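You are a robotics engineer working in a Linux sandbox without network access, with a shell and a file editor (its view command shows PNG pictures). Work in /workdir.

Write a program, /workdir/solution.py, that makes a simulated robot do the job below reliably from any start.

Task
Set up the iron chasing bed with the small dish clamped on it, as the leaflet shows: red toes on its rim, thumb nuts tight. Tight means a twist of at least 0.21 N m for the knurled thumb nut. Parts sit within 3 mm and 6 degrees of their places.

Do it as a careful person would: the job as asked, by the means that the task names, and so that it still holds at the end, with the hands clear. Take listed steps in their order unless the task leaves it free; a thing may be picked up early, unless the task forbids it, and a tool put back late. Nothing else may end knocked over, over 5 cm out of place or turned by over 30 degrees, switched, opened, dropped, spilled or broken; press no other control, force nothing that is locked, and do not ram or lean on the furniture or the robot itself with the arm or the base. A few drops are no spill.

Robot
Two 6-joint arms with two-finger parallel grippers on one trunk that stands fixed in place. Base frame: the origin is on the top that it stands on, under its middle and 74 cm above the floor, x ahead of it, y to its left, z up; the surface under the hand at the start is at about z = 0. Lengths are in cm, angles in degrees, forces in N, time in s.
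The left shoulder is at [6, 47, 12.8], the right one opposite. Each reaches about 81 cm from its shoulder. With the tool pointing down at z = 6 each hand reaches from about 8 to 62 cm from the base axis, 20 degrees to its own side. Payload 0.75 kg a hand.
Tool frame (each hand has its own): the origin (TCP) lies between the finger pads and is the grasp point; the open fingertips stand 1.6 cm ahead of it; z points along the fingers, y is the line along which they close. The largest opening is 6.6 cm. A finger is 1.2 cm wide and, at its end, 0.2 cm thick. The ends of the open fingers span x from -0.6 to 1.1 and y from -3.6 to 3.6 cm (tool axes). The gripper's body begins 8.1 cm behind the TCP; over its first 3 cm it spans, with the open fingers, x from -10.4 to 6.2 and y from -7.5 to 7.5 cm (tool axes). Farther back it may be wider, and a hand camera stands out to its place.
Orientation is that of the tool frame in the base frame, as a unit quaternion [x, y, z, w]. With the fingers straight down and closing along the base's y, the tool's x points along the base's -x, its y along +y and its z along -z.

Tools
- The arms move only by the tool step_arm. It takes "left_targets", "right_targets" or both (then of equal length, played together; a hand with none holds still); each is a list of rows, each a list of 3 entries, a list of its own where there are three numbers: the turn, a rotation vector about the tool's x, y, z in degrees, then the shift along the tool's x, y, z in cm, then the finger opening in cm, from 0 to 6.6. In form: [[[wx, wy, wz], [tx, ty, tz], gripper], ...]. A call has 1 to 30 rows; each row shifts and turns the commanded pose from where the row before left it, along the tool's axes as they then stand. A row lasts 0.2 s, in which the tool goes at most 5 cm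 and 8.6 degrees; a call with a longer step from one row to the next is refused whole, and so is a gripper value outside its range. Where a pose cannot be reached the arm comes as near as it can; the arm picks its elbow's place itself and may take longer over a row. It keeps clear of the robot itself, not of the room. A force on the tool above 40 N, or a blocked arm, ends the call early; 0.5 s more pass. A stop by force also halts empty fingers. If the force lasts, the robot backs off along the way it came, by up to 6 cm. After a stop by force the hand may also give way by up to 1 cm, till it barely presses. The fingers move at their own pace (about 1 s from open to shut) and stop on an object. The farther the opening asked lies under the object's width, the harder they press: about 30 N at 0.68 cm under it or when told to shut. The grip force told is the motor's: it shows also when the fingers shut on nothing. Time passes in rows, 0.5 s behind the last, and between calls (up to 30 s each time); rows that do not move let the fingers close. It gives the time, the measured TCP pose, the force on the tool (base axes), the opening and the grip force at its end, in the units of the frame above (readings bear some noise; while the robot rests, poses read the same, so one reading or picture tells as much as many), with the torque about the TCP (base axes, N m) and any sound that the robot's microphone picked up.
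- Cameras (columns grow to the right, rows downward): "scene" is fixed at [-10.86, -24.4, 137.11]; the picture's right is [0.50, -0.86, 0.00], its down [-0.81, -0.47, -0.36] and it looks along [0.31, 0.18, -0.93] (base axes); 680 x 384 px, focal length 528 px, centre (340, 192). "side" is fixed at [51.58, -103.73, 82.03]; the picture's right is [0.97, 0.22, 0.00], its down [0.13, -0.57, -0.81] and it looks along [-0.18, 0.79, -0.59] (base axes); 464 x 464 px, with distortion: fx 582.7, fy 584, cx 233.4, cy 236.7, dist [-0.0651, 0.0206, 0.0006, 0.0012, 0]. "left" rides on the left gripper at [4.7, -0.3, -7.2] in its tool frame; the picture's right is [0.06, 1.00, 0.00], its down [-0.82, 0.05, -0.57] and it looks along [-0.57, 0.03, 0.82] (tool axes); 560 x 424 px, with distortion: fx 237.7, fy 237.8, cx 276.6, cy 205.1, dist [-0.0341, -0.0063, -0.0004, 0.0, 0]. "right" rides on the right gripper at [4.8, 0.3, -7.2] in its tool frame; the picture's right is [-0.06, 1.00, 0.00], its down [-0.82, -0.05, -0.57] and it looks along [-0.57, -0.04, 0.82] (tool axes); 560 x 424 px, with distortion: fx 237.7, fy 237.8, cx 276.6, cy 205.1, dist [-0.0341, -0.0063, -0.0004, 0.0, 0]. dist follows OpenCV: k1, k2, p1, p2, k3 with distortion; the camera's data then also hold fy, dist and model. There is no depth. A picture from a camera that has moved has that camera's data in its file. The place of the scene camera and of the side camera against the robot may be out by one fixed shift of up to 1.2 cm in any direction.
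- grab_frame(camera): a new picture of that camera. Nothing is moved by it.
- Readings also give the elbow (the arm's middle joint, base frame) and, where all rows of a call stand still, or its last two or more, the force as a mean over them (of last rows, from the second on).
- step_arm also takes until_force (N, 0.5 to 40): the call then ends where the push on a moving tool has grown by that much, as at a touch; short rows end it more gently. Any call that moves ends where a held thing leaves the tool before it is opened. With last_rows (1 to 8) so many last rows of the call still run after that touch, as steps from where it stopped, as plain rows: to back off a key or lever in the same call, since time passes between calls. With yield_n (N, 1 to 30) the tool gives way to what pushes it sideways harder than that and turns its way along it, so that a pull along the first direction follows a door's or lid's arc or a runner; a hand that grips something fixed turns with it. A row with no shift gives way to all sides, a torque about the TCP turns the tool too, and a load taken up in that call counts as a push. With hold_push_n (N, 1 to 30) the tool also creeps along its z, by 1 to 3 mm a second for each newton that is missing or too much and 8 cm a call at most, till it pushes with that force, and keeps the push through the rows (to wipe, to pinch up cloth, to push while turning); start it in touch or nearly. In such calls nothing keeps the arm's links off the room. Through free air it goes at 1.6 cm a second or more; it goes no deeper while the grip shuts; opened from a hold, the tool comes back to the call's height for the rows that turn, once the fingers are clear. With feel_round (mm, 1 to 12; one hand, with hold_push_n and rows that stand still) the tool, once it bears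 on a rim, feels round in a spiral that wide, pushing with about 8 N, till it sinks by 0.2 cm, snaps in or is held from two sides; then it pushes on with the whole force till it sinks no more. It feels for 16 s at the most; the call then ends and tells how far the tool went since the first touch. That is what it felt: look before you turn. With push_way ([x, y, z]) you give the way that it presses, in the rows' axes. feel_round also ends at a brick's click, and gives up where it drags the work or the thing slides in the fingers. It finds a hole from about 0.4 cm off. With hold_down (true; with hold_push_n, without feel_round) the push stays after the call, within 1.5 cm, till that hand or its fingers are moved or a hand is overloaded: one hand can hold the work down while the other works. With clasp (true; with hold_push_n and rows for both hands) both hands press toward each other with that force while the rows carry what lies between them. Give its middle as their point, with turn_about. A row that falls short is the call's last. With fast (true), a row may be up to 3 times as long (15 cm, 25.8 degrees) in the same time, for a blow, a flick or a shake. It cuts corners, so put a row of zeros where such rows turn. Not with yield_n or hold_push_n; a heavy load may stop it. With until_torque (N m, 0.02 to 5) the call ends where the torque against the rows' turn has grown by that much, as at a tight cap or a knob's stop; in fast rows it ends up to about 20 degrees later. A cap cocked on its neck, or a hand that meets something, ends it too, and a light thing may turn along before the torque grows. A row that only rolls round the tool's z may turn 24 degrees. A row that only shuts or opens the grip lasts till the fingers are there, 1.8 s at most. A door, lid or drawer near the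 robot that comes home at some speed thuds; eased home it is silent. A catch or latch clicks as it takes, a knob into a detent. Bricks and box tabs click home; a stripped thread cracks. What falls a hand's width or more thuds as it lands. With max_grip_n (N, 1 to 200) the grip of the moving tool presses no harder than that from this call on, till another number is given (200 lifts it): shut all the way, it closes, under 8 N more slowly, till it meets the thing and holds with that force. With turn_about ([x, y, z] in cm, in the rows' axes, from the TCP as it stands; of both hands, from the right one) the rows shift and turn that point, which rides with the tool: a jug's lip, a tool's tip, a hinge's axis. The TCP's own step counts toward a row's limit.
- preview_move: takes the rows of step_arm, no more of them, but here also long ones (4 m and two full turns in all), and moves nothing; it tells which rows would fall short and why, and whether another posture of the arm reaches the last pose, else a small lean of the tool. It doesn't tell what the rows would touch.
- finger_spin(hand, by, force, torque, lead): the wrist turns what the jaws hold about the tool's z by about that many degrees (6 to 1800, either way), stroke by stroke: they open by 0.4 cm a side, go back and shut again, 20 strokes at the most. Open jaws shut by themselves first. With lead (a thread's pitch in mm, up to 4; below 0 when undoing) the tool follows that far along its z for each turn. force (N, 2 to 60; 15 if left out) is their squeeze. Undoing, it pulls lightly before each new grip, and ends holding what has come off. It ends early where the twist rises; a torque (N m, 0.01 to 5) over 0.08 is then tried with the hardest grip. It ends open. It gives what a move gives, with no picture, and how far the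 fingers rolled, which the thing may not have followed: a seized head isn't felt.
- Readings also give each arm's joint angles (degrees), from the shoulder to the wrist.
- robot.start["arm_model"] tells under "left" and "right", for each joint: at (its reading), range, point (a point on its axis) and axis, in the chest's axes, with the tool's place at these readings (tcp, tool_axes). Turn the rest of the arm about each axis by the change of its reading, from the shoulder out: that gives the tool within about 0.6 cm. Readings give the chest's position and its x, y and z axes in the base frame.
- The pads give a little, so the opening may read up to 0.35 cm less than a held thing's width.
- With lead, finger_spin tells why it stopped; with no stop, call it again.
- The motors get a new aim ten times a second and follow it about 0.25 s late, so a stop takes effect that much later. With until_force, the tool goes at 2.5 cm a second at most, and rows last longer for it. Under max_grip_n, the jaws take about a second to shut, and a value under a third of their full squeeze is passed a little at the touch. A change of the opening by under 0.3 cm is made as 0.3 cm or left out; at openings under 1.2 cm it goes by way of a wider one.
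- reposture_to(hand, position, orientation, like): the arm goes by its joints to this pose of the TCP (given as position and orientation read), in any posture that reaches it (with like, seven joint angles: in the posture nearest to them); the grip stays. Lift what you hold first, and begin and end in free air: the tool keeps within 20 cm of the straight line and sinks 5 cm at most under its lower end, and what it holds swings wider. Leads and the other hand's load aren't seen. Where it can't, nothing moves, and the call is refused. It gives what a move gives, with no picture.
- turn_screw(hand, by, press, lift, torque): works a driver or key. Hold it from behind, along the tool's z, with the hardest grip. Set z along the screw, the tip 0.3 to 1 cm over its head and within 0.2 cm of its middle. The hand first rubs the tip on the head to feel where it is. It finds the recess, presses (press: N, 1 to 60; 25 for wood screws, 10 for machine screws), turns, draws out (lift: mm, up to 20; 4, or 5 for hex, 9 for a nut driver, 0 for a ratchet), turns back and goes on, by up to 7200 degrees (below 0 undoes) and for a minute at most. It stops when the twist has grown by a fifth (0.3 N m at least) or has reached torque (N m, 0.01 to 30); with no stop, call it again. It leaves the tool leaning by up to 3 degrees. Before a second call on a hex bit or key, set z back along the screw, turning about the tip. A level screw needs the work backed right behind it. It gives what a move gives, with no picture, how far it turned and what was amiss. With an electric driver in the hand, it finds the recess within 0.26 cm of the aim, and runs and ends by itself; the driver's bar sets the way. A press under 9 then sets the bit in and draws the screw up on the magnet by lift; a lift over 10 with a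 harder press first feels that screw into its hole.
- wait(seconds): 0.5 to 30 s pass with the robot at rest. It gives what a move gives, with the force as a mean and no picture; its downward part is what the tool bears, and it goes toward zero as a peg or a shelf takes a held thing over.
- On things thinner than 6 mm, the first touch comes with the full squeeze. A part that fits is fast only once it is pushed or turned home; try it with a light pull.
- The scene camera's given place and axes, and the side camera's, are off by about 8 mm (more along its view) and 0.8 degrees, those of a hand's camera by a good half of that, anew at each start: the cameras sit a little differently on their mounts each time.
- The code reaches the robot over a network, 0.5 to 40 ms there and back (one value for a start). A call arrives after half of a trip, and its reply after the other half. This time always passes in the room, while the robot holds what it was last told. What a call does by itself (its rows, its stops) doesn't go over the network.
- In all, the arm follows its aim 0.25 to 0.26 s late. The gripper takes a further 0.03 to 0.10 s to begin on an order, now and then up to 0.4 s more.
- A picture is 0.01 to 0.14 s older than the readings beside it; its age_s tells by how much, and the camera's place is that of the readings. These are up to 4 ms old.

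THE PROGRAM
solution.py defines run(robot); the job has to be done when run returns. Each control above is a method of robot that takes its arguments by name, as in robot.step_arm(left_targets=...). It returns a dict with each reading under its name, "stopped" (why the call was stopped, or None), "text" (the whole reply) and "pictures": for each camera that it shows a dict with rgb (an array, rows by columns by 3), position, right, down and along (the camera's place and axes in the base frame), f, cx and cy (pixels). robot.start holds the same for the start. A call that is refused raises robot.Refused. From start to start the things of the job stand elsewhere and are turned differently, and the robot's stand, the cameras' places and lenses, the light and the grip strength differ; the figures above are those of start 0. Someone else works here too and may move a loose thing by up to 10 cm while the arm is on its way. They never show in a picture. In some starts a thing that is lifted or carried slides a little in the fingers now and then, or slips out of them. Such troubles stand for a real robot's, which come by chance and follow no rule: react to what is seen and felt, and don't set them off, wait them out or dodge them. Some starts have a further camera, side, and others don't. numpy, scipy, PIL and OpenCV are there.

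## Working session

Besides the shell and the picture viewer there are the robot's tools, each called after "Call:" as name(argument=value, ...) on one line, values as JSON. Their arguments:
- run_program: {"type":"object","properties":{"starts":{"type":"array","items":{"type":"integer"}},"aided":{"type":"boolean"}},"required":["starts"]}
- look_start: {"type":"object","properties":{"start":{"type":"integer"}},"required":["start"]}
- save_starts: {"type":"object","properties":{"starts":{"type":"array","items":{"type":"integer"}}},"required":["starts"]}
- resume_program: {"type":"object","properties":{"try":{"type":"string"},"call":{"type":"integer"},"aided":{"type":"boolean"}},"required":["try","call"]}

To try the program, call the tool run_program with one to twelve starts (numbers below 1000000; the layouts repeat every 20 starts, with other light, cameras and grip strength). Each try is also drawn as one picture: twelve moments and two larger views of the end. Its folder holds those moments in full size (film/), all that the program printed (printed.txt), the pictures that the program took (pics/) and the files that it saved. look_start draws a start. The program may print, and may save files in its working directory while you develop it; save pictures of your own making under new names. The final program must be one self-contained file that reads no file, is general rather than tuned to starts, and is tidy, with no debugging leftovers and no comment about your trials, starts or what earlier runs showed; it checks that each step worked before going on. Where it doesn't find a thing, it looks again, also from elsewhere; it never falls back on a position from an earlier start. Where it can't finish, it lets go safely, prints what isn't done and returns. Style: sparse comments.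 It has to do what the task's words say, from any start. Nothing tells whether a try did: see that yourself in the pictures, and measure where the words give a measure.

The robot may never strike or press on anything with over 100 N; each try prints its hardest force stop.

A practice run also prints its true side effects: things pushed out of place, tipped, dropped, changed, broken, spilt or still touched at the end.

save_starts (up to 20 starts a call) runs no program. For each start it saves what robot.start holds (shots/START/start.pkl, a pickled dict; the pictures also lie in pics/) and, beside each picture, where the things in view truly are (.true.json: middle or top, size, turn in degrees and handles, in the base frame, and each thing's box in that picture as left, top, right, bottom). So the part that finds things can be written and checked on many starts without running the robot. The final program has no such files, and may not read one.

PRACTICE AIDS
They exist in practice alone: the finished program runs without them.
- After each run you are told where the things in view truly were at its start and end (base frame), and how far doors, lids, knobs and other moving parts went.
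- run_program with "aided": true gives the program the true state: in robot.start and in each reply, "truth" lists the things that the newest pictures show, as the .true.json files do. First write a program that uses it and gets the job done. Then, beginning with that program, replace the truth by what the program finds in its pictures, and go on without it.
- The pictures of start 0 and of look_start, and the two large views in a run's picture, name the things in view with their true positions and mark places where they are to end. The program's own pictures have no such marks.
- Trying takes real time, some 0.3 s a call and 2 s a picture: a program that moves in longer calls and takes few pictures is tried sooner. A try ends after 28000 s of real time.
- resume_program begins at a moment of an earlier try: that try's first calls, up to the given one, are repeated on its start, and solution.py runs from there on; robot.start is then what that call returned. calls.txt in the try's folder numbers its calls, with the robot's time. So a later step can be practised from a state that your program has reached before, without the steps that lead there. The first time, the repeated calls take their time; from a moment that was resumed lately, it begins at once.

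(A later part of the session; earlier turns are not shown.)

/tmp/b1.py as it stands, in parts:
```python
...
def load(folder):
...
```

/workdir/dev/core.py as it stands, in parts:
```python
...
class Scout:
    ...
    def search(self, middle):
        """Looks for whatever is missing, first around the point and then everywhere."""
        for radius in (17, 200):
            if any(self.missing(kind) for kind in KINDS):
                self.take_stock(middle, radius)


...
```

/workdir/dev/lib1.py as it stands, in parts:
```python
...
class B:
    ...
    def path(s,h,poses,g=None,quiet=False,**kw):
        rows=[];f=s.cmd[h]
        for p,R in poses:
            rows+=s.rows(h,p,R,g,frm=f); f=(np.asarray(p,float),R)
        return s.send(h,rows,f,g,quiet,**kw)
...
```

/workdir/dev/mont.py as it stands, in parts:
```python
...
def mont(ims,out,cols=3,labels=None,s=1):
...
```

```bash
cd /workdir; grep -v "refit sh" runs/024_start339/log.txt | tail -n 70 | cut -c1-200; ls runs/024_start339 runs/024_start339/film; ls runs/024_start339/pics | tail -n 30
```

```text
  155 in_hand sh 0.58 d [ 0.07 -0.06  0.05] [ 0.3 -0.6  0.3] op 2.06 T[-0.06  0.04  0.01] tilt 0/1
  156 slide miss [-0.09 -0.07  0.01] z 7.27
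  162 settle miss [ 0.03  0.02 -0.14]
  163 slide miss [-0.04 -0.12  0.06] z 5.99
  164 in_hand sh 0.59 d [-0.02 -0.01 -0.02] [-0.4  0.1 -0. ] op 2.06 T[-0.02 -0.01 -0.04] tilt 1/1
  167 misplacement 1 off [-0.04 -0.   -0.1 ] turn 1.7 sh 0.62 seat-T[0.  0.1 0. ] tilt 0/0
== 2 call 167 cpu 24
  175 lie_of pillar [12.62 -4.56  1.86] sh 0.70 T[-0.01 -0.02  0.06] tilt 0/0
  175 choose pillar left cost 0.2 final True open 3.6 tilt 3->3 from [12.62 -4.56  1.86] to [39.07  2.1   4.6 ] q [-55.  56.  42.   5.  79. -45.]
  186 pick held 1.8 F 33.1
  189 in_hand sh 0.27 d [ 0.61  0.   -0.09] [ 0.1 11.2  0. ] op 1.77 T[-0.45  0.19  2.04] tilt 12/3
  190 slide miss [-0.86 -0.63 -0.17] z 11.75
  198 settle miss [ 3.04  2.52 -0.12]
  199 in_hand sh 0.33 d [1.72 0.01 0.48] [-0.2 39.7  0.1] op 1.8 T[-0.54  0.11  1.04] tilt 39/37
  200 slide miss [ 2.28  2.09 -0.14] z 12.46
  201 slide miss [2.34 1.67 0.1 ] z 13.37
  209 settle miss [0.36 0.26 0.04]
  210 in_hand sh 0.55 d [-0.38  0.01  0.59] [-0.4 -4.   0.3] op 1.77 T[-0.47  0.11  0.32] tilt 4/7
  211 slide miss [-0.02  0.19 -0.39] z 13.72
  212 slide miss [ 0.44  0.48 -0.2 ] z 13.38
  218 settle miss [-0.01  0.01  0.1 ]
  219 slide miss [0.51 0.29 0.13] z 12.50
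  220 slide miss [ 0.3  -0.17  0.49] z 11.66
  221 slide miss [ 0.4  -0.29  0.82] z 10.80
  222 slide miss [-0.02  0.03 -0.26] z 11.04
  223 in_hand sh 0.71 d [-0.43 -0.01  0.6 ] [ 0.2 -6.2 -0.2] op 1.77 T[0.06 0.   0.14] tilt 7/8
   # 224 stopped in row 7 (left hand): the held thing left the tool; the commanded pose is now the measured one
the left arm was held up: stopped in row 7 (left hand): the held thing left the tool; the commanded pose is now the measured one
  233 check_bed [30.67  2.15  2.8 ] [ 0.    0.   -0.35]
  243 take_stock missing [] cpu 31
  249 lie_of pillar [40.42  1.91  3.64] sh 0.39 T[ 0.05  0.01 -0.06] tilt 88/90
  249 choose pillar left cost 21.3 final False open 3.6 tilt 40->53 from [40.42  1.91  3.64] to [39.  19.5  2.8] q [-20.  48.  76. -42.  86. -54.]
the pillar was not gripped
  269 check_bed [30.67  2.15  2.8 ] [ 0.    0.   -0.35]
  284 take_stock missing [] cpu 45
  292 lie_of pillar [40.37  1.91  3.95] sh 0.54 T[-0.    0.01  0.25] tilt 89/90
  292 choose pillar left cost 19.3 final False open 3.6 tilt 46->45 from [40.37  1.91  3.95] to [28.5 22.5  2.8] q [-43.  46.  75.  -6. 102. -17.]
the pillar was not gripped
  311 check_bed [30.67  2.15  2.8 ] [ 0.    0.   -0.35]
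  326 take_stock missing [] cpu 58
  334 lie_of pillar [40.35  1.91  3.86] sh 0.48 T[-0.02  0.02  0.16] tilt 90/90
  334 choose pillar left cost 19.3 final False open 3.6 tilt 45->45 from [40.35  1.91  3.86] to [28.5 22.5  2.8] q [-43.  47.  75.  -6. 103. -17.]
the pillar was not gripped
  351 check_bed [30.67  2.15  2.8 ] [ 0.    0.   -0.35]
  366 take_stock missing [] cpu 72
  374 lie_of pillar [40.36  1.92  3.9 ] sh 0.51 T[-0.01  0.03  0.2 ] tilt 90/90
  374 choose pillar left cost 19.4 final False open 3.6 tilt 45->45 from [40.36  1.92  3.9 ] to [28.5 22.5  2.8] q [-43.  47.  75.  -6. 103. -17.]
the pillar was not gripped
  391 check_bed [30.67  2.15  2.8 ] [ 0.    0.   -0.35]
  406 take_stock missing [] cpu 86
  414 lie_of pillar [40.38  1.89  3.89] sh 0.45 T[ 0.01 -0.    0.19] tilt 90/90
  414 choose pillar left cost 19.5 final False open 3.6 tilt 45->45 from [40.38  1.89  3.89] to [28.5 22.5  2.8] q [-43.  47.  75.  -6. 103. -17.]
the pillar was not gripped
  431 check_bed [30.67  2.15  2.8 ] [ 0.    0.   -0.35]
  445 take_stock missing [] cpu 99
  453 lie_of pillar [40.36  1.89  3.9 ] sh 0.49 T[-0.01 -0.    0.2 ] tilt 92/90
  453 choose pillar left cost 19.8 final False open 3.6 tilt 47->45 from [40.36  1.89  3.9 ] to [28.5 22.5  2.8] q [-43.  47.  75.  -6. 103. -17.]
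the pillar was not gripped
  470 check_bed [30.67  2.15  2.8 ] [ 0.    0.   -0.35]
  485 take_stock missing [] cpu 112
  493 lie_of pillar [40.36  1.89  3.92] sh 0.54 T[-0.01 -0.01  0.22] tilt 92/90
  493 choose pillar left cost 19.9 final False open 3.6 tilt 47->45 from [40.36  1.89  3.92] to [28.5 22.5  2.8] q [-43.  47.  75.  -6. 103. -17.]
the pillar was not gripped
  513 check_bed [30.67  2.15  2.8 ] [ 0.    0.   -0.35]
  528 take_stock missing [] cpu 125
  536 lie_of pillar [40.36  1.9   3.91] sh 0.48 T[-0.01  0.01  0.21] tilt 89/90
  536 choose pillar left cost 19.2 final False open 3.6 tilt 44->45 from [40.36  1.9   3.91] to [28.5 22.5  2.8] q [-43.  47.  75.  -6. 103. -17.]
the pillar was not gripped
NOT FINISHED a pillar could not be put in place
== end call 548 cpu 136
runs/024_start339:
calls.txt
film
film.png
log.pkl
log.txt
pics
printed.txt
solution.py

runs/024_start339/film:
00_0s.png
01_41s.png
02_70s.png
03_114s.png
04_174s.png
05_216s.png
06_301s.png
07_376s.png
08_533s.png
09_740s.png
10_825s.png
11_956s.png
525_left.json
525_left.png
528_left.json
528_left.png
535_right.json
535_right.png
540_left.json
540_left.png
543_left.json
543_left.png
548_left.json
548_left.png
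561_left.json
561_left.png
564_left.json
564_left.png
567_left.json
567_left.png
570_left.json
570_left.png
573_left.json
573_left.png
579_right.json
579_right.png
585_left.json
585_left.png
588_left.json
588_left.png
592_left.json
592_left.png
```

```bash
cd /workdir; cat dev/hook2.py; cat dev/dryplan.py; cat dev/mont.py; sed -n 1,60p dev/src/b_shapes.py
```

```text
# ================================================================ dev hook
import pickle,time,sys,traceback
np.set_printoptions(precision=2,suppress=True,linewidth=190)
NAMES={'stake':STAKE,'ring':RING,'pillar':PILLAR,'dish':DISH,'finger':FINGER,'nut':NUT}
class Spy:
    def __init__(s,r): s.r=r; s.start=r.start; s.Refused=r.Refused; s.n=0; s.pics=[]; s.truth=r.start.get('truth'); s.tag=[]; s.job=None
    def __getattr__(s,name):
        def call(**kw):
            s.n+=1; out=getattr(s.r,name)(**kw)
            if name=='grab_frame':
                c=kw['camera']; a=getattr(s.job,c); s.truth=out.get('truth'); p=dict(out['pictures'][c]); p['rgb']=None
                s.pics.append(dict(n=s.n,tag='/'.join(s.tag),cam=c,pic=p,truth=s.truth,reply={c+'_opening':a.opening},load=(a.load[0].kind.name,a.load[1]) if a.load else None))
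            elif name=='preview_move':
                if 'short' in out['text']: print('   #',s.n,out['text'][:140])
            elif out['stopped']: print('   #',s.n,out['stopped'][:110])
            else:
                extra=[l for l in out['text'].split('\n') if l and not l.startswith(('left_','right_','clock','chest','left joints','right joints','stops so far'))]
                if extra: print('   #',s.n,extra)
            return out
        return call
def state(job):
    r=job.room
    return dict(arms=[{k:v for k,v in a.__dict__.items() if k not in('robot','load','view')} for a in job.arms],bed=r.bed,board=r.board,leaflet=r.leaflet,hw=r.sheet.half_width,
        parts=[(p.kind.name,p.pose,p.placed) for p in r.parts],n=job.robot.n,tb=job.tb,busy=job.busy.side)
def restore(job,st):
    for a,d in zip(job.arms,st['arms']): a.__dict__.update(d)
    r=job.room; r.floor=0; r.bed,r.board,r.leaflet=st['bed'],st['board'],st['leaflet']; r.sheet.half_width=st['hw']; job.tb=st['tb']; job.robot.n=st['n']; job.busy=getattr(job,st['busy']); r.parts=[]
    for n,pose,placed in st['parts']:
        p=Part([k for k in KINDS if k.name==n][0],pose); p.pose=pose; p.placed=placed; r.parts.append(p)
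JOB=None; FAKE={(31.1,4.2):(0,4,10),(35.1,7.5):(1,5,7)}
def logged(owner,name,show=None):
    glob=isinstance(owner,dict); f=owner[name] if glob else getattr(owner,name)
    def g(*a,**k):
        JOB.robot.tag.append(name)
        try: out=f(*a,**k)
        finally: JOB.robot.tag.pop()
        if show:
            try: text=show(out,*a,**k)
            except Exception as e: text=repr(e)
            if text: print(f'  {JOB.robot.n} {name}',text)
        return out
    owner.__setitem__(name,g) if glob else setattr(owner,name,g)
def vs_truth(kind,pose):
    s=JOB; T=[t for t in s.robot.truth or [] if NAMES.get(t['name'].split()[-1]) is kind]
    if not T or s.tb is None: return f'tilt {angle(pose[:3,2],Z):.0f}'
    t=min(T,key=lambda t:length(spot(s.world(t))-spot(pose))); return f'T{spot(pose)-spot(s.world(t))} tilt {angle(pose[:3,2],Z):.0f}/{t["tilt"]}'
def brief(o,job,kind,seat):
    part,m=o
    if not m: return 'already seated'
    P=part.pose@m.pick; D=m.goal@m.grasp
    return f'{kind.name} {m.arm.side} cost {m.cost:.1f} final {m.final} open {m.opening:.1f} tilt {angle(P[:3,2],-Z):.0f}->{angle(D[:3,2],-Z):.0f} from {spot(part.pose)} to {spot(m.goal)} q {m.arm.solve(D)[0].round()}'
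G=globals()
logged(G,'calibrate',lambda o,arm,*a:f'{arm.side} {o[1]:.2f} {arm.errors[:6]} {spot(o[0])}')
logged(G,'fit_mount',lambda o,*a:f'{o:.2f}')
logged(G,'lie_of',lambda o,kind,views,*a:f'{kind.name} {spot(o[0])} sh {o[1]:.2f} {vs_truth(kind,o[0])}' if 'examine' in JOB.robot.tag else None)
logged(G,'in_hand',lambda o,view,part,held:f'sh {o[1]:.2f} d {spot(o[0])-spot(held)} {turn_of(o[0]@inv(held)).round(1)} op {view.opening} {vs_truth(part.kind,view.arm.tool()@o[0])}')
logged(G,'refit',lambda o,shape,views,pose,*a:f'sh {o[1]:.2f} d {spot(o[0])-spot(pose)}' if JOB.robot.tag[-1:] in(['pick'],['reach_nut'],['bed_drift'],['check_bed']) else None)
logged(Scout,'take_stock',lambda o,job,*a,**k:f'missing {[(k.name,job.missing(k)) for k in KINDS if job.missing(k)]} cpu {time.process_time():.0f}')
logged(Scout,'stand_off',lambda o,job,arm:f'{arm.side} {spot(arm.tool())}')
logged(Scout,'check_bed',lambda o,job:f'{spot(job.room.bed)} {turn_of(job.room.bed)}')
logged(Arm,'reset_aim',lambda o,arm:'ADRIFT' if arm.adrift else None)
logged(Job,'reach_nut',lambda o,*a:f'{o[0].side} span {o[2]}')
for n in('examine','search','survey','get_bearings'): logged(Scout,n)
for n in('aim','bed_drift','descend','check_load','thread_on','set_down','recover','tighten','centre_dish','is_seated'): logged(Job,n)
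logged(Job,'choose',brief)
logged(Job,'pick',lambda o,job,m:f'held {m.held} F {m.arm.reply[m.arm.side+"_finger_force"]}')
logged(Job,'misplacement',lambda o,job,views,part,seat:f'{len(views)} off {o[0]} turn {o[1]:.1f} sh {o[2]:.2f} seat-{vs_truth(part.kind,seat)}')
def twshow(o,job,arm):
    t=' '.join(f'{x*100:.0f}' for x in TW); TW.clear(); return f'{o:.2f} op {arm.opening} q6 {arm.q[5]:.0f} [{t}]'
logged(Job,'twist',twshow)
logged(Arm,'slide',lambda o,arm,pose,*a,**k:f'miss {spot(arm.tool())-spot(pose)} z {arm.tool()[2,3]:.2f}' if JOB.robot.tag[-1:] in(['thread_on'],['descend']) else None)
logged(Arm,'settle',lambda o,arm,pose,*a,**k:f'miss {spot(arm.tool())-spot(pose)}' if o>0.16 or 'thread_on' in JOB.robot.tag else None)
FOL=[]
_follow=Arm.follow
def follow(arm,path,speed=3.5,free=True):
    q0,b0,a0,d0=arm.q.copy(),arm.band.copy(),arm.joints(arm.aim)[0],arm.doubt.copy(); n0=JOB.robot.n; sent=[]
    send=arm.send; arm.send=lambda aims,**k:(sent.append(arm.joints(np.array(aims))[0]),send(aims,**k))
    try: _follow(arm,path,speed,free)
    finally: del arm.send
    FOL.append(dict(n=JOB.robot.n,side=arm.side,tag='/'.join(JOB.robot.tag),q0=q0,band=b0,doubt=d0,aim0=a0,goal=np.array(path)[-1],aims=sent[0],q=arm.q.copy(),free=free,load=bool(arm.load),F=arm.reply[arm.side+'_force'],M=arm.reply[arm.side+'_moment']))
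Arm.follow=follow
TW=[]
def rollshow(o,arm,by,*a,**k):
    if by>0 and (a or k): TW.append(-np.dot(arm.reply[arm.side+"_moment"],arm.tool()[:3,2]))
    if o: TW.append(9.99); return f'by {by:.0f} stopped at q6 {arm.q[5]:.0f}'
logged(Arm,'roll',rollshow)
class Dev(Job):
    def __init__(s,robot):
        global JOB
        JOB=s; s.tb=None; s.robot=robot; robot.job=s; Job.__init__(s,robot); s.states={}; s.step=0
        b=[t for t in robot.truth or [] if 'chasing bed' in t['name']]
        if b: s.tb=(np.array(b[0]['centre']),b[0]['yaw'])
    def mark(s,name):
        s.states[name]=pickle.loads(pickle.dumps(state(s))); print(f'== {name} call {s.robot.n} cpu {time.process_time():.0f}')
    def world(s,t):
        c,yaw=s.tb; d=(turn_of(s.room.bed)[2]-(yaw+90)+60)%120-60
        return shift(spot(s.room.bed)*[1,1,0])@about(Z,d)@shift(np.array(t['centre'])-c*[1,1,0])@about(Z,t['yaw'])
    def install(s,kind,seat):
        n=sum(p.placed for p in s.room.parts); s.mark(f'{n}')
        if FAKE and s.tb is not None and n in FAKE.get(tuple(s.tb[0][:2].round(1)),()):
            step=s.room.bed@frame([0,0,12],[-3,4,0])@inv(s.room.bed); s.room.bed=step@s.room.bed; print('FAKE BED MOVE')
            for p in s.room.parts:
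                if p.placed: p.pose=step@p.pose
        return Job.install(s,kind,seat)
def run(robot):
    old=sys.stdout; sys.stdout=open('log.txt','w')
    try: run1(robot)
    finally: sys.stdout.close(); sys.stdout=old
    L=[l.strip()[:150] for l in open('log.txt') if not l.startswith(('  ','=='))]; print(' | '.join(L)[:900])
def run1(robot):
    spy=Spy(robot); steps=None
    if RESUME:
        L=pickle.load(open(f'/workdir/runs/{RESUME[0]}/log.pkl','rb')); spy.start=L['start']
    job=Dev(spy)
    def rest():
        restore(job,L['states'][RESUME[1]]); [setattr(a,'view',a.look()) for a in job.arms]
        all_seats=seats; job.take_stock0=job.take_stock
        for kind,seat in seats(np.eye(4))[int(RESUME[1]):]: job.complete(kind,seat)
    for step in(rest if RESUME else job.assemble,job.put_back,job.put_down,job.withdraw):
        try: step()
        except Trouble as e: print('NOT FINISHED',e)
        except Exception: traceback.print_exc(file=sys.stdout)
    job.mark('end'); pickle.dump(dict(fol=FOL,pics=spy.pics,states=job.states,start=dict(spy.start)),open('log.pkl','wb'))
"plans all moves on true layouts with perfect arms"
import sys,types,pickle,json,glob,time; sys.path.insert(0,'/workdir/dev')
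from core import *
np.set_printoptions(precision=1,suppress=True,linewidth=190)
NAMES={'stake':STAKE,'ring':RING,'pillar':PILLAR,'dish':DISH,'finger':FINGER,'nut':NUT}
def setup(n):
    r=types.SimpleNamespace(start=pickle.load(open(f'/workdir/shots/{n}/start.pkl','rb')),Refused=ZeroDivisionError,reposture_to=lambda **k:1/0); T={}
    for f in glob.glob(f'/workdir/shots/{n}/pics/*.true.json'):
        j=json.load(open(f))
        for t in (j if isinstance(j,list) else j.get('things',j)): T[t['name'],tuple(t['centre'])]=t
    job=Job(r); room=job.room; room.floor=0
    for t in T.values():
        P=shift(t['centre'])@about(Z,t['yaw'])
        if 'chasing bed' in t['name']: room.bed=shift([*t['centre'][:2],2.8])@about(Z,(t['yaw']+90+60)%120-60)
        if 'board' in t['name']: room.board=shift(-.5*Z)@P@about(Z,90)
        if 'leaflet' in t['name']: room.leaflet=shift([t['centre'][0]-9.9,t['centre'][1],0])@about(Z,t['yaw']+90); room.sheet.half_width=21.6
    for t in T.values():
        k=NAMES.get(t['name'].split()[-1])
        if k:
            C=[shift(t['centre'])@about(radial(a),t['tilt'])@about(Z,t['yaw']) for a in range(0,360,10)]
            if t['tilt']==90: C=[shift(t['centre'])@about(Z,t['yaw']+a)@about(X,90) for a in(0,90,180,270)]
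            def sunk(P): h=apply(P,k.shape.hull); return (room.ground(h)-h[:,2]).max()
            room.parts.append(Part(k,min(C,key=lambda P:round(sunk(P),1))))
    return job
if __name__=='__main__':
  for n in map(int,sys.argv[1:]):
    job=setup(n); room=job.room; print('layout',n,spot(room.bed),len(room.parts)); t0=time.time()
    for kind,seat in seats(room.bed):
        loose=[p for p in room.parts if p.kind is kind and not p.placed]
        if not loose: continue
        part=min(loose,key=lambda p:apart(spot(p.pose),spot(seat))); out=f'  {kind.name} {spot(part.pose)} t{angle(part.pose[:3,2],Z):.0f}:'; big=False
        for _ in range(5):
            m=min(filter(None,[plan(room,job.arms,a,part,seat) for a in job.arms]),key=lambda m:m.cost,default=None)
            if not m: out+=' NO PLAN'; big=True; break
            P=part.pose@m.pick; D=m.goal@m.grasp; big|=m.cost>5
            out+=f' | {m.arm.side} {m.cost:.1f} {angle(P[:3,2],-Z):.0f}->{angle(D[:3,2],-Z):.0f}'+(f' q3 {m.arm.solve(D)[0][2]:.0f}' if m.final else f' to {spot(m.goal)}'); part.put(m.goal)
            if m.final: break
        if big: print(out)
        part.placed=True; part.pose=seat
    print('  t',round(time.time()-t0))
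import sys,pickle,numpy as np,cv2
def mont(ims,out,cols=3,labels=None,s=1):
    h,w=max(i.shape[0] for i in ims),max(i.shape[1] for i in ims)
    rows=(len(ims)+cols-1)//cols
    W=np.zeros((rows*h,cols*w,3),np.uint8)
    for j,i in enumerate(ims):
        i=np.ascontiguousarray(i).copy()
        if i.ndim==2: i=np.dstack([i]*3)
        if labels: cv2.putText(i,str(labels[j]),(4,14),0,0.5,(0,255,255),1)
        W[(j//cols)*h:(j//cols)*h+i.shape[0],(j%cols)*w:(j%cols)*w+i.shape[1]]=i
    if s!=1: W=cv2.resize(W,None,fx=s,fy=s,interpolation=cv2.INTER_CUBIC if s>1 else cv2.INTER_AREA)
    cv2.imwrite(out,W[...,::-1])


# ---------------------------------------------------------------- shapes
# An edge is a row of point, tangent, outward direction, expected colour step and length.

ANY, LIGHTER, WARMER, REDDER, BRASSIER = np.array([[0, 0, 0], [1 / 3] * 3, [1, 0, -1], [1, -1, 0], [-0.5, 1, -0.5]])


def edge_rows(points, tangent, outward, step, each):
    rows = np.empty((len(points), 13))
    rows[:, :3], rows[:, 3:6], rows[:, 6:9], rows[:, 9:12], rows[:, 12] = points, tangent, outward, step, each
    return rows


def circle(radius, centre, step=ANY):
    n = int(np.clip(22 * radius ** 0.7, 12, 120))
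    out = radial(np.arange(n) * 360 / n)
    return edge_rows(centre + radius * out, np.cross(Z, out), out, step, 2 * np.pi * radius / n)


def line(start, end, outward, step=ANY, n=None):
    start, span = np.asarray(start, float), np.subtract(end, start)
    n = n or int(np.clip(3.5 * length(span) ** 0.7, 1, 60))
    return edge_rows(start + np.outer((np.arange(n) + 0.5) / n, span), unit(span), outward, step, length(span) / n)


class Lathe:
    """A solid of revolution about z, given by its outline as (radius, height) from the bottom up."""

    def __init__(self, outline, rims, bore=0.0, step=ANY):
        self.r, self.z = np.array(outline, float).T
        self.bore, self.step = bore, step
        self.radius, self.bottom, self.top = self.r.max(), self.z[0], self.z[-1]
        self.rims = np.vstack([circle(r, z * Z, *step) for r, z, *step in rims])
        self.hull = np.vstack([r * radial(np.arange(0, 360, 30 if r < 3 else 15)) + z * Z for r, z in outline])

    def gap(self, p):
        r, z = np.hypot(p[..., 0], p[..., 1]), p[..., 2]
        side = np.maximum(r - np.interp(z, self.z, self.r), self.bore - r if self.bore else -9)
        return np.maximum(side, np.maximum(self.bottom - z, z - self.top))

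    def edges(self, eye):
        rows = [self.rims]
        for r0, z0, r1, z1 in zip(self.r, self.z, self.r[1:], self.z[1:]):
            lean = (r0 + (r1 - r0) / max(z1 - z0, 1e-3) * (eye[2] - z0)) / (np.hypot(*eye[:2]) + 1e-9)
            if abs(lean) < 1 and z1 - z0 > 0.25:
                for out in radial(heading(eye) + np.degrees(np.arccos(lean)) * np.array([1, -1])):
                    rows.append(line(r0 * out + z0 * Z, r1 * out + z1 * Z, out, self.step))
        return np.vstack(rows)


class Slab:
    """A convex polygon, counter-clockwise, between two heights."""

    def __init__(self, corners, bottom, top, marks=(), step=ANY):
        self.corners = np.c_[corners, np.zeros(len(corners))]
        self.bottom, self.top, self.radius = bottom, top, length(self.corners).max()
        ends = np.roll(self.corners, -1, 0)
        self.normals = unit(np.cross(ends - self.corners, Z))
        self.rims = np.vstack([line(a + z * Z, b + z * Z, n, step) for z in (bottom, top)
```

```bash
cd /workdir; cat > /tmp/v.py <<'E'
import sys; sys.path.insert(0,'/workdir/dev')
from mont import *
import glob
L=pickle.load(open('/workdir/runs/024_start339/log.pkl','rb'))
files=sorted((f for f in glob.glob('/workdir/runs/024_start339/pics/*.png') if not f.split('/')[-1].startswith('000')),key=lambda f:int(f.split('/')[-1].split('_')[0]))
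sel=[i for i,p in enumerate(L['pics']) if 178<=p['n']<=300 and ('pick' in p['tag'] or 'check_load' in p['tag'] or 'examine' in p['tag'])]
print([(L['pics'][i]['n'],L['pics'][i]['tag']) for i in sel])
mont([cv2.imread(files[i])[...,::-1] for i in sel[:12]],'/tmp/m.png',4,[L['pics'][i]['n'] for i in sel],0.9)
for i in sel[:12]:
    print(L['pics'][i]['n'],[(t['centre'],t['tilt'],t['yaw']) for t in L['pics'][i]['truth'] if 'pillar' in t['name'] and t['centre'][0]>35])
E
python3 /tmp/v.py; sed -n 250,275p runs/024_start339/calls.txt | cut -c1-250
```

```text
[(179, 'pick'), (189, 'thread_on/aim/check_load'), (199, 'thread_on/aim/check_load'), (210, 'thread_on/aim/check_load'), (223, 'thread_on/aim/check_load'), (246, 'choose/examine'), (249, 'choose/examine'), (253, 'pick'), (289, 'choose/examine'), (292, 'choose/examine'), (296, 'pick')]
179 []
189 [([38.4, 2.0, 9.5], 3, 7.0)]
199 [([41.4, 5.3, 8.9], 37, 16.0)]
210 [([41.0, 2.5, 10.2], 7, 7.0)]
223 [([40.7, 2.0, 7.9], 8, 8.0)]
246 [([40.7, 2.3, 3.7], 90, 3.0)]
249 [([40.7, 2.3, 3.7], 90, 3.0)]
253 [([40.7, 2.3, 3.7], 90, 3.0)]
289 [([40.7, 2.3, 3.7], 90, 3.0)]
292 [([40.7, 2.3, 3.7], 90, 3.0)]
296 [([40.7, 2.3, 3.7], 90, 3.0)]
250 405.9 s step_arm
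251 405.9 s preview_move
252 411.3 s step_arm
253 411.3 s grab_frame
254 413.4 s step_arm
255 414.7 s step_arm
256 416.1 s step_arm
257 418.0 s step_arm
258 419.3 s step_arm
259 420.6 s step_arm
260 422.1 s step_arm
261 423.6 s step_arm
262 426.0 s step_arm
263 427.9 s step_arm
264 428.0 s preview_move
265 431.5 s step_arm
266 431.5 s grab_frame
267 431.6 s preview_move
268 434.3 s step_arm
269 434.3 s grab_frame
270 435.4 s preview_move
271 439.9 s step_arm
272 439.9 s grab_frame
273 440.0 s preview_move
274 443.3 s step_arm
275 443.3 s grab_frame
```

View /tmp/m.png

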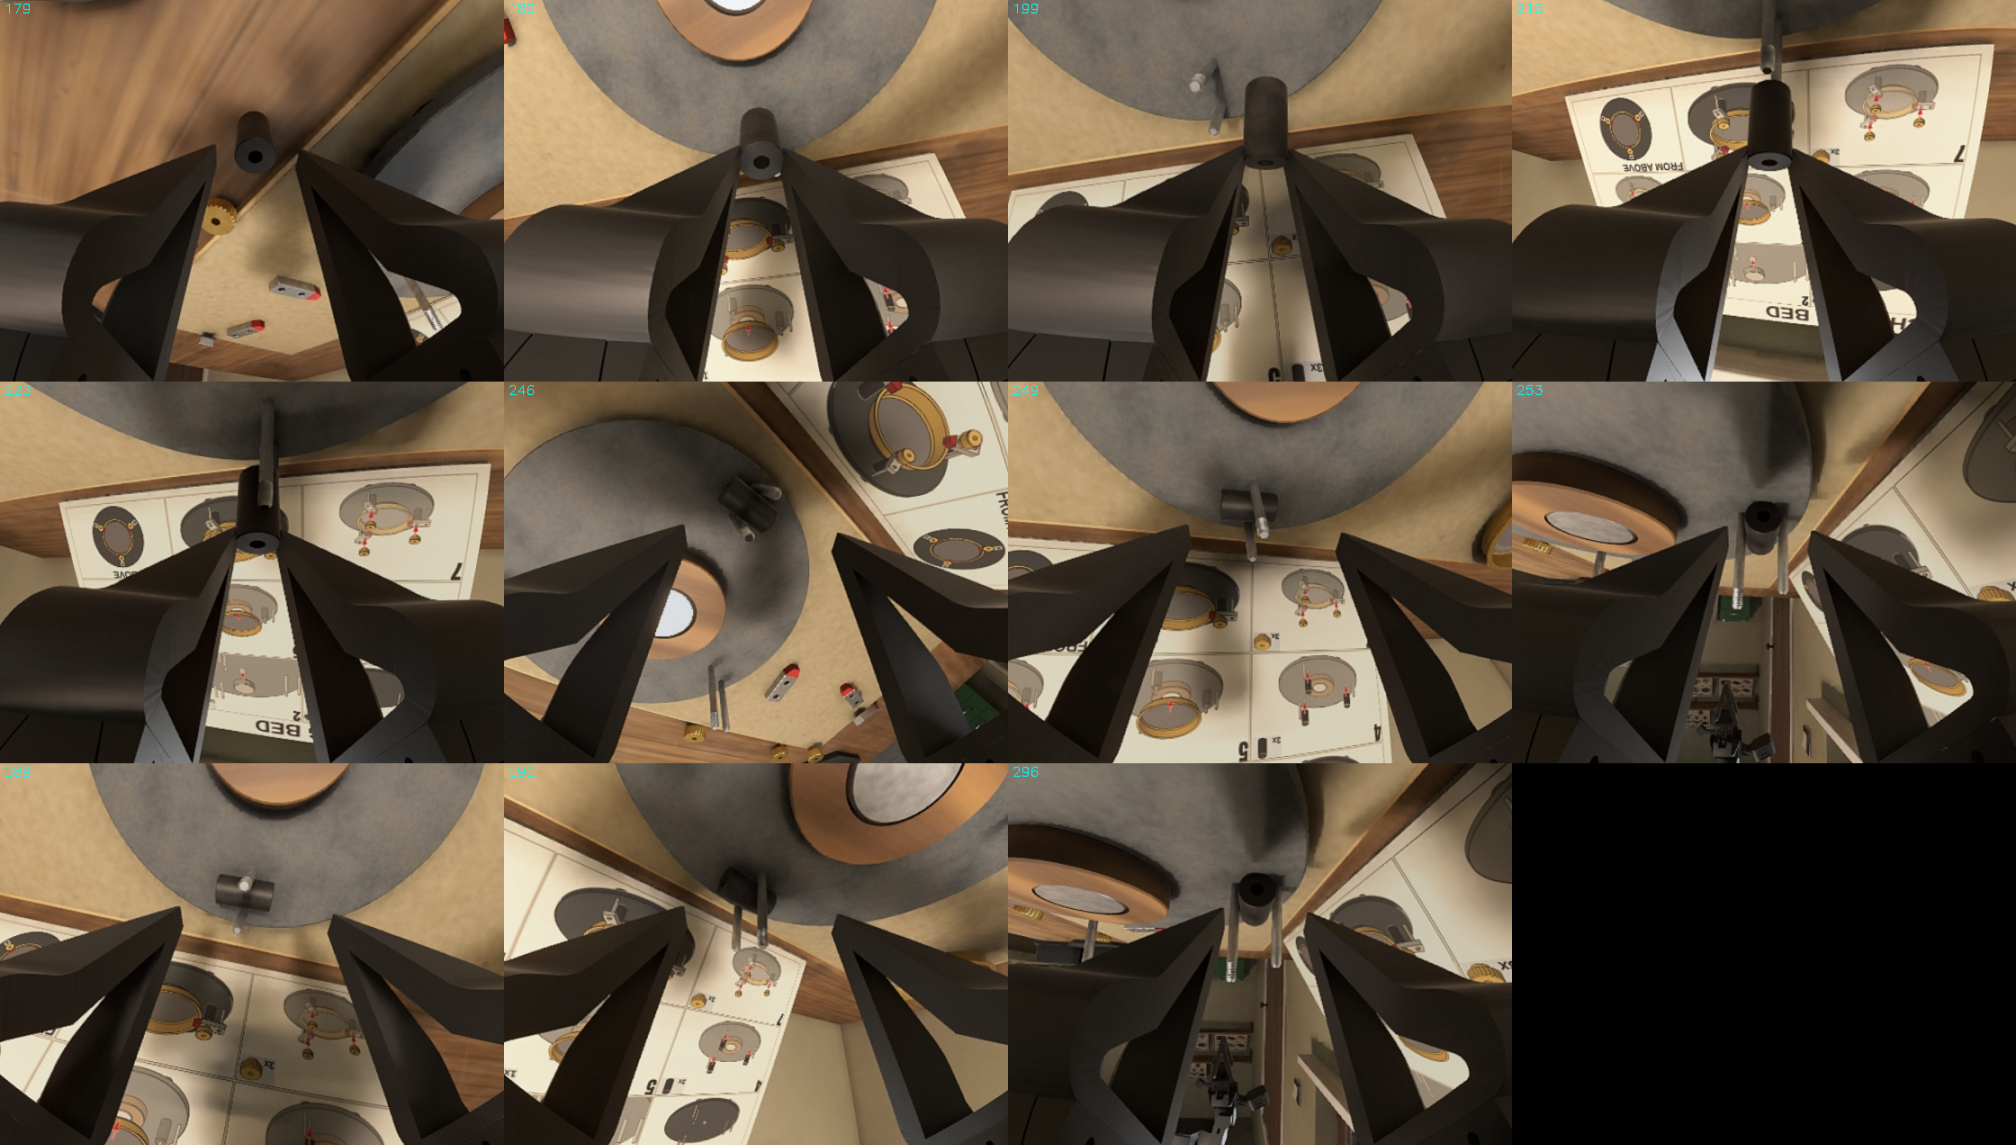

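```bash
cd /workdir; cat > /tmp/s1.py <<'E'
import glob,re,numpy as np
rows=[]
for f in sorted(glob.glob('/workdir/runs/0*/log.txt')):
    kind=None; first=False
    for l in open(f):
        m=re.search(r'choose (stake|ring|pillar|dish|clamp finger|thumb nut)',l)
        if m: kind=m[1]
        if 'pick held' in l: first=True
        m=re.search(r'in_hand sh ([\d.]+) d \[(.*?)\] \[(.*?)\] op ([\d.]+) (.*)',l)
        if m:
            d=np.array(m[2].split(),float); r=np.array(m[3].split(),float)
            t=re.search(r'T\[(.*?)\]',m[5]); T=np.array(t[1].split(),float) if t else np.zeros(3)
            rows.append((f.split('/')[-2],l.split()[0],kind,first,float(m[1]),d,r,T,m[5])); first=False
print(len(rows))
for r in rows:
    if r[0]>='012' and (r[4]<0.4 or np.linalg.norm(r[5])>0.45 or abs(r[6]).max()>9 or np.linalg.norm(r[7])>0.45): print(r[0],r[1],r[2],r[3],r[4],r[5],r[6],r[8])
E
python3 /tmp/s1.py | cut -c1-170 | tail -n 90
```

```text
018_start212 297 dish True 0.57 [ 0.5  -0.18 -0.88] [ 5.7 -3.   1.2] T[-0.14 -0.27  1.18] tilt 6/4
018_start212 310 dish False 0.51 [ 0.26 -0.04 -1.23] [8.  5.2 1.7] T[-0.21 -0.03  1.47] tilt 9/1
018_start212 312 dish False 0.59 [-0.3   0.04  1.15] [-5.8 -6.4 -0.9] T[-0.1  -0.35  1.11] tilt 3/7
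018_start213 200 pillar False 0.35 [-0.01 -0.    0.01] [-0.   0.5 -0. ] T[-0.03 -0.14  0.02] tilt 0/0
018_start213 253 pillar False 0.65 [-0.13 -0.    0.23] [-0.4 -9.4 -0.4] T[-0.01  0.03 -0.  ] tilt 9/8
018_start214 215 pillar False 0.29 [ 0.03  0.01 -0.04] [-0.1  0.7  0. ] T[-0.09 -0.13 -0.06] tilt 1/1
018_start214 271 dish True 0.59 [-0.38  0.34  0.53] [-5.7 -0.4 -1.2] T[-0.06 -0.19 -0.12] tilt 6/6
018_start215 258 dish True 0.62 [-0.3  -0.39  0.61] [ 6.6 -0.4  0.9] T[ 0.06  0.04 -0.06] tilt 7/7
018_start218 271 dish True 0.64 [-0.39 -0.21  0.34] [3.8 0.2 0.2] T[-0.04 -0.03  0.01] tilt 4/4
018_start219 215 pillar False 0.37 [-0.02  0.    0.05] [-0.1  1.2 -0. ] T[-0.02 -0.13 -0.01] tilt 1/0
018_start219 250 pillar False 0.39 [ 0.01  0.01 -0.02] [-0.3  0.3  0. ] T[-0.12 -0.07  0.04] tilt 0/0
018_start219 269 dish True 0.57 [-0.17 -0.18 -0.7 ] [ 5.  -1.3 -0.3] T[-0.26 -0.18  1.06] tilt 5/4
022_start302 245 pillar False 0.36 [-0. -0. -0.] [-0.   1.1 -0. ] T[ 0.14 -0.06 -0.  ] tilt 1/0
022_start302 315 pillar False 0.35 [-0.04 -0.01  0.05] [ 0.   0.3 -0. ] T[-0.09 -0.07  0.13] tilt 0/179
022_start302 343 dish True 0.51 [-0.07  0.3   0.61] [-5.7  0.  -1.3] T[ 0.05 -0.16 -0.02] tilt 6/6
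022_start306 200 pillar False 0.39 [-0.07  0.    0.23] [0.2 0.2 0. ] T[ 0.08  0.04 -0.13] tilt 0/0
022_start306 287 dish True 0.53 [-0.57  0.13  0.19] [-1.8  0.7 -0.8] T[-0.04 -0.06  0.06] tilt 2/4
022_start307 212 pillar False 0.33 [-0.04 -0.    0.03] [0.2 1.4 0. ] T[ 0.12 -0.07  0.04] tilt 1/0
022_start307 259 dish True 0.59 [ 0.24  0.17 -0.78] [-5.7 -0.8 -1.1] T[0.26 0.06 1.19] tilt 6/4
022_start307 273 dish False 0.67 [-0.05 -0.24  0.74] [6.1 1.1 0.1] T[ 0.2  -0.1   0.01] tilt 5/6
022_start308 122 stake True 0.43 [-0.   -0.01  0.12] [ 0.2 -0.9 -0. ] T[ 3.84 -3.16 -0.09] tilt 0/1
022_start308 129 stake False 0.36 [0.   0.01 0.  ] [-0.2 -0.8  0. ] T[ 3.83 -3.21 -0.11] tilt 1/0
022_start308 149 ring True 0.43 [-0.05  0.    0.14] [-0.2  0.1 -0.6] T[ 3.72 -3.47 -0.11] tilt 0/0
022_start308 540 ring False 0.59 [-0.21 -0.07  0.01] [  1.3 -14.8   0.5] T[ 0.   -0.07 -0.1 ] tilt 15/14
022_start308 597 ring False 0.46 [ 0.08 -0.03 -0.02] [ 1.7 12.8 -0.1] T[ 0.04 -0.01 -0.  ] tilt 13/12
022_start308 791 ring False 0.63 [-0.19 -0.08  0.12] [  1.4 -11.5  -0.5] T[ 0.01 -0.   -0.16] tilt 12/10
022_start308 850 ring False 0.58 [-0.2  -0.07  0.11] [  1.2 -10.6   0.3] T[ 0.02 -0.05 -0.15] tilt 11/9
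022_start308 914 ring False 0.53 [-0.11 -0.07 -0.01] [  1.2 -10.8  -0.3] T[ 0.08 -0.06 -0.14] tilt 11/10
022_start310 146 stake False 0.39 [ 0.02  0.   -0.01] [0.2 2.5 0. ] T[ 0.04 -0.01  0.02] tilt 2/3
022_start310 262 pillar False 0.36 [-0.01 -0.    0.06] [-0.1  2.3 -0. ] T[ 0.02 -0.02 -0.08] tilt 2/1
022_start311 305 dish True 0.64 [-0.32 -0.4   0.64] [ 6.9 -0.3 -0.1] T[ 0.04  0.09 -0.02] tilt 7/7
022_start312 300 dish True 0.69 [ 0.19 -0.27  0.45] [ 4.9 -0.6 -0.8] T[0.13 0.   0.06] tilt 5/5
022_start314 281 dish True 0.59 [-0.05  0.28  0.48] [-5.4 -0.7 -1.2] T[-0.07 -0.19 -0.1 ] tilt 5/6
022_start316 199 pillar False 0.44 [ 0.11 -0.   -0.26] [-0.2 -1.  -0. ] T[-0.26 -0.    0.54] tilt 1/1
022_start316 204 pillar False 0.43 [ 0.19  0.01 -0.46] [-0.  -1.3  0. ] T[-0.28  0.06  0.56] tilt 2/1
022_start316 206 pillar False 0.41 [-0.02  0.01  0.06] [ 0.3 -0.   0.1] T[-0.23  0.09  0.48] tilt 2/1
022_start316 213 pillar False 0.44 [ 0.16 -0.   -0.39] [-0.1 -1.1 -0. ] T[-0.26  0.02  0.54] tilt 2/1
022_start316 302 dish True 0.44 [ 0.53 -0.21 -0.78] [6.7 0.8 0.7] T[-0.25 -0.23  1.12] tilt 7/4
022_start316 311 dish False 0.35 [ 0.05 -0.07 -1.05] [ 6.  -1.6  0.8] T[-0.23 -0.15  1.25] tilt 7/2
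022_start316 313 dish False 0.51 [-0.13  0.13  0.85] [-6.6  0.8  0.7] T[-0.16 -0.28  1.21] tilt 2/9
022_start316 446 clamp finger True 0.7 [-0.04 -0.    0.03] [0.1 0.5 0. ] T[-0.16  0.47  0.09] tilt 1/1
022_start318 279 pillar False 0.39 [-0.01 -0.    0.01] [-0.1  0.  -0. ] T[-0.02  0.04  0.09] tilt 0/0
022_start318 299 dish True 0.69 [-0.12 -0.26  0.35] [ 4.2 -0.5  0.1] T[0.04 0.13 0.14] tilt 5/5
022_start333 122 stake True 0.38 [-0.09  0.    0.22] [ 0.1 -0.8 -0.1] T[ 0.13  0.14 -0.08] tilt 0/1
022_start333 128 stake False 0.29 [ 0.04 -0.01 -0.06] [ 0.2  0.  -0.1] T[ 0.08  0.03 -0.06] tilt 1/0
022_start333 188 pillar False 0.36 [-0.03  0.    0.09] [0.  1.7 0. ] T[ 0.06  0.04 -0.01] tilt 2/1
022_start333 251 pillar False 0.52 [0.25 0.   0.32] [-0. 13.  0.] T[-0.1  -0.42  0.04] tilt 13/1
022_start333 253 pillar False 0.68 [-0.24  0.   -0.31] [ -0.1 -12.5  -0.1] T[ 0.08 -0.13  0.02] tilt 1/1
022_start333 265 pillar False 0.48 [0.23 0.   0.31] [-0.  12.2  0. ] T[-0.15 -0.38 -0.05] tilt 12/1
024_start320 301 pillar False 0.29 [-0.17 -0.    0.26] [ 0.1  2.3 -0. ] T[ 0.06  0.22 -0.29] tilt 2/179
024_start320 326 dish True 0.63 [-0.01  0.29  0.38] [-5.  -0.7  0.2] T[-0.02  0.03  0.06] tilt 5/5
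024_start321 219 pillar False 0.38 [0.03 0.   0.06] [-0.2  1.5 -0. ] T[ 0.04 -0.04 -0.03] tilt 1/0
024_start321 269 dish True 0.51 [0.51 0.28 0.36] [-4.7  0.6  0.7] T[-0.02 -0.03 -0.04] tilt 5/5
024_start323 352 pillar False 0.33 [-0.05  0.01  0.07] [-0.1  1.7  0. ] T[ 0.02 -0.05 -0.04] tilt 2/180
024_start323 436 pillar False 0.28 [ 0.03 -0.01 -0.06] [-0.1  0.8 -0. ] T[ 0.08  0.1  -0.03] tilt 0/1
024_start323 459 dish True 0.53 [-0.61  0.23  0.28] [-3.6 -0.1 -0.8] T[-0.05 -0.12  0.04] tilt 4/3
024_start325 271 dish True 0.62 [-0.2  -0.21 -0.77] [ 6.1 -3.   0.9] T[-0.14 -0.3   1.14] tilt 7/4
024_start328 135 stake True 0.38 [-0.12  0.    0.01] [-0.1 -1.2  0. ] T[ 3.83 -3.09  0.05] tilt 0/1
024_start328 263 pillar False 0.32 [ 0.07 -0.   -0.1 ] [-0.2 -0.1 -0. ] T[ 0.05 -0.01 -0.05] tilt 0/0
024_start328 298 pillar False 0.32 [ 0.03 -0.01 -0.05] [-0.  1. -0.] T[-0.01 -0.15 -0.1 ] tilt 1/0
024_start328 318 pillar True 0.66 [-0.2  -0.    0.15] [0.1 0.7 0. ] T[ 2.03 -3.1  -0.16] tilt 2/1
024_start328 382 dish True 0.52 [-0.55  0.26  0.33] [-4.6 -0.5 -0.6] T[-0.04 -0.14 -0.01] tilt 5/4
024_start328 647 thumb nut True 0.81 [-0.25 -0.   -0.01] [-0.  -0.4 -0. ] T[ 0.56 -0.16  0.04] tilt 0/1
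024_start328 673 thumb nut True 0.71 [ 0.17 -0.    0.15] [-0.   0.5  0. ] T[ 5.03 -2.04  0.02] tilt 0/0
024_start329 127 stake False 0.35 [ 0.07  0.   -0.13] [-0.   0.2 -0. ] T[ 0.09  0.03 -0.02] tilt 0/0
024_start329 225 pillar False 0.36 [-0.02 -0.    0.  ] [-0.2  1.5 -0. ] T[ 0.12 -0.04  0.03] tilt 1/0
024_start329 278 dish True 0.51 [ 0.41 -0.18 -0.96] [ 5.6 -2.8  0.8] T[-0.15 -0.12  1.24] tilt 6/3
024_start329 284 dish False 0.48 [ 0.31 -0.08 -1.45] [9.2 4.8 1.3] T[-0.19  0.09  1.71] tilt 10/0
024_start329 286 dish False 0.53 [-0.28  0.08  1.41] [-8.6 -5.  -0.7] T[-0.24 -0.2   1.24] tilt 1/9
024_start329 297 dish False 0.55 [ 0.06 -0.04 -0.79] [6.5 0.6 0.9] T[-0.09 -0.05  0.99] tilt 7/0
024_start329 299 dish False 0.59 [-0.16  0.04  0.65] [-4.5 -1.4 -0.6] T[-0.05 -0.21  1.07] tilt 3/6
024_start335 230 pillar False 0.36 [-0.01 -0.   -0.01] [0.1 1.  0. ] T[-0.   -0.1  -0.09] tilt 1/0
024_start335 322 dish True 0.64 [-0.58 -0.25  0.38] [ 4.  -0.4  0.7] T[ 0.08  0.04 -0.04] tilt 4/5
024_start336 178 stake False 0.37 [ 0.03 -0.01 -0.04] [-0.   3.7 -0. ] T[0.15 0.08 0.  ] tilt 1/0
024_start336 276 pillar False 0.39 [ 0.05 -0.01 -0.06] [-0.  -0.4 -0. ] T[0.06 0.01 0.03] tilt 0/0
024_start336 512 clamp finger True 0.62 [-0.01 -0.01  0.45] [ 0.1 -1.9 -0.2] T[ 0.05  0.07 -0.07] tilt 2/1
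024_start337 233 pillar False 0.39 [-0.05 -0.    0.1 ] [-0.  1. -0.] T[-0.06  0.   -0.05] tilt 1/0
024_start337 266 pillar False 0.46 [-0.19  0.01  0.41] [-0.1  1.3  0.1] T[ 0.09 -0.12 -0.06] tilt 1/0
024_start337 286 dish True 0.56 [ 0.31  0.19 -0.77] [-6.5 -1.5 -1.5] T[0.27 0.06 1.16] tilt 7/4
024_start338 167 stake True 0.41 [0.07 0.01 0.62] [-0.2 -0.4  0. ] T[0.03 0.13 0.05] tilt 0/2
024_start338 172 stake False 0.39 [ 0.03 -0.01  0.05] [0.1 0.3 0. ] T[0.07 0.11 0.03] tilt 0/0
024_start338 193 ring True 0.2 [0.05 0.03 0.09] [-0.4 -3.3  0.5] T[ 5.01  0.18 -0.72] tilt 3/21
024_start338 285 pillar False 0.38 [-0.14  0.01  0.25] [0.2 2.2 0.1] T[ 0.11 -0.07 -0.13] tilt 2/1
024_start338 372 dish True 0.45 [ 0.59 -0.09 -0.18] [-0.1  0.3 -1.3] T[5.21 0.41 0.09] tilt 1/1
024_start338 405 dish True 0.53 [-0.51 -0.17  0.16] [ 2.6 -0.6  0.5] T[0.13 0.08 0.08] tilt 3/4
024_start338 536 clamp finger True 0.63 [-0.09  0.01  0.06] [-0.3 -1.5  0.3] T[ 4.91  2.27 -0.14] tilt 1/0
024_start339 189 pillar True 0.27 [ 0.61  0.   -0.09] [ 0.1 11.2  0. ] T[-0.45  0.19  2.04] tilt 12/3
024_start339 199 pillar False 0.33 [1.72 0.01 0.48] [-0.2 39.7  0.1] T[-0.54  0.11  1.04] tilt 39/37
024_start339 210 pillar False 0.55 [-0.38  0.01  0.59] [-0.4 -4.   0.3] T[-0.47  0.11  0.32] tilt 4/7
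024_start339 223 pillar False 0.71 [-0.43 -0.01  0.6 ] [ 0.2 -6.2 -0.2] T[0.06 0.   0.14] tilt 7/8
```

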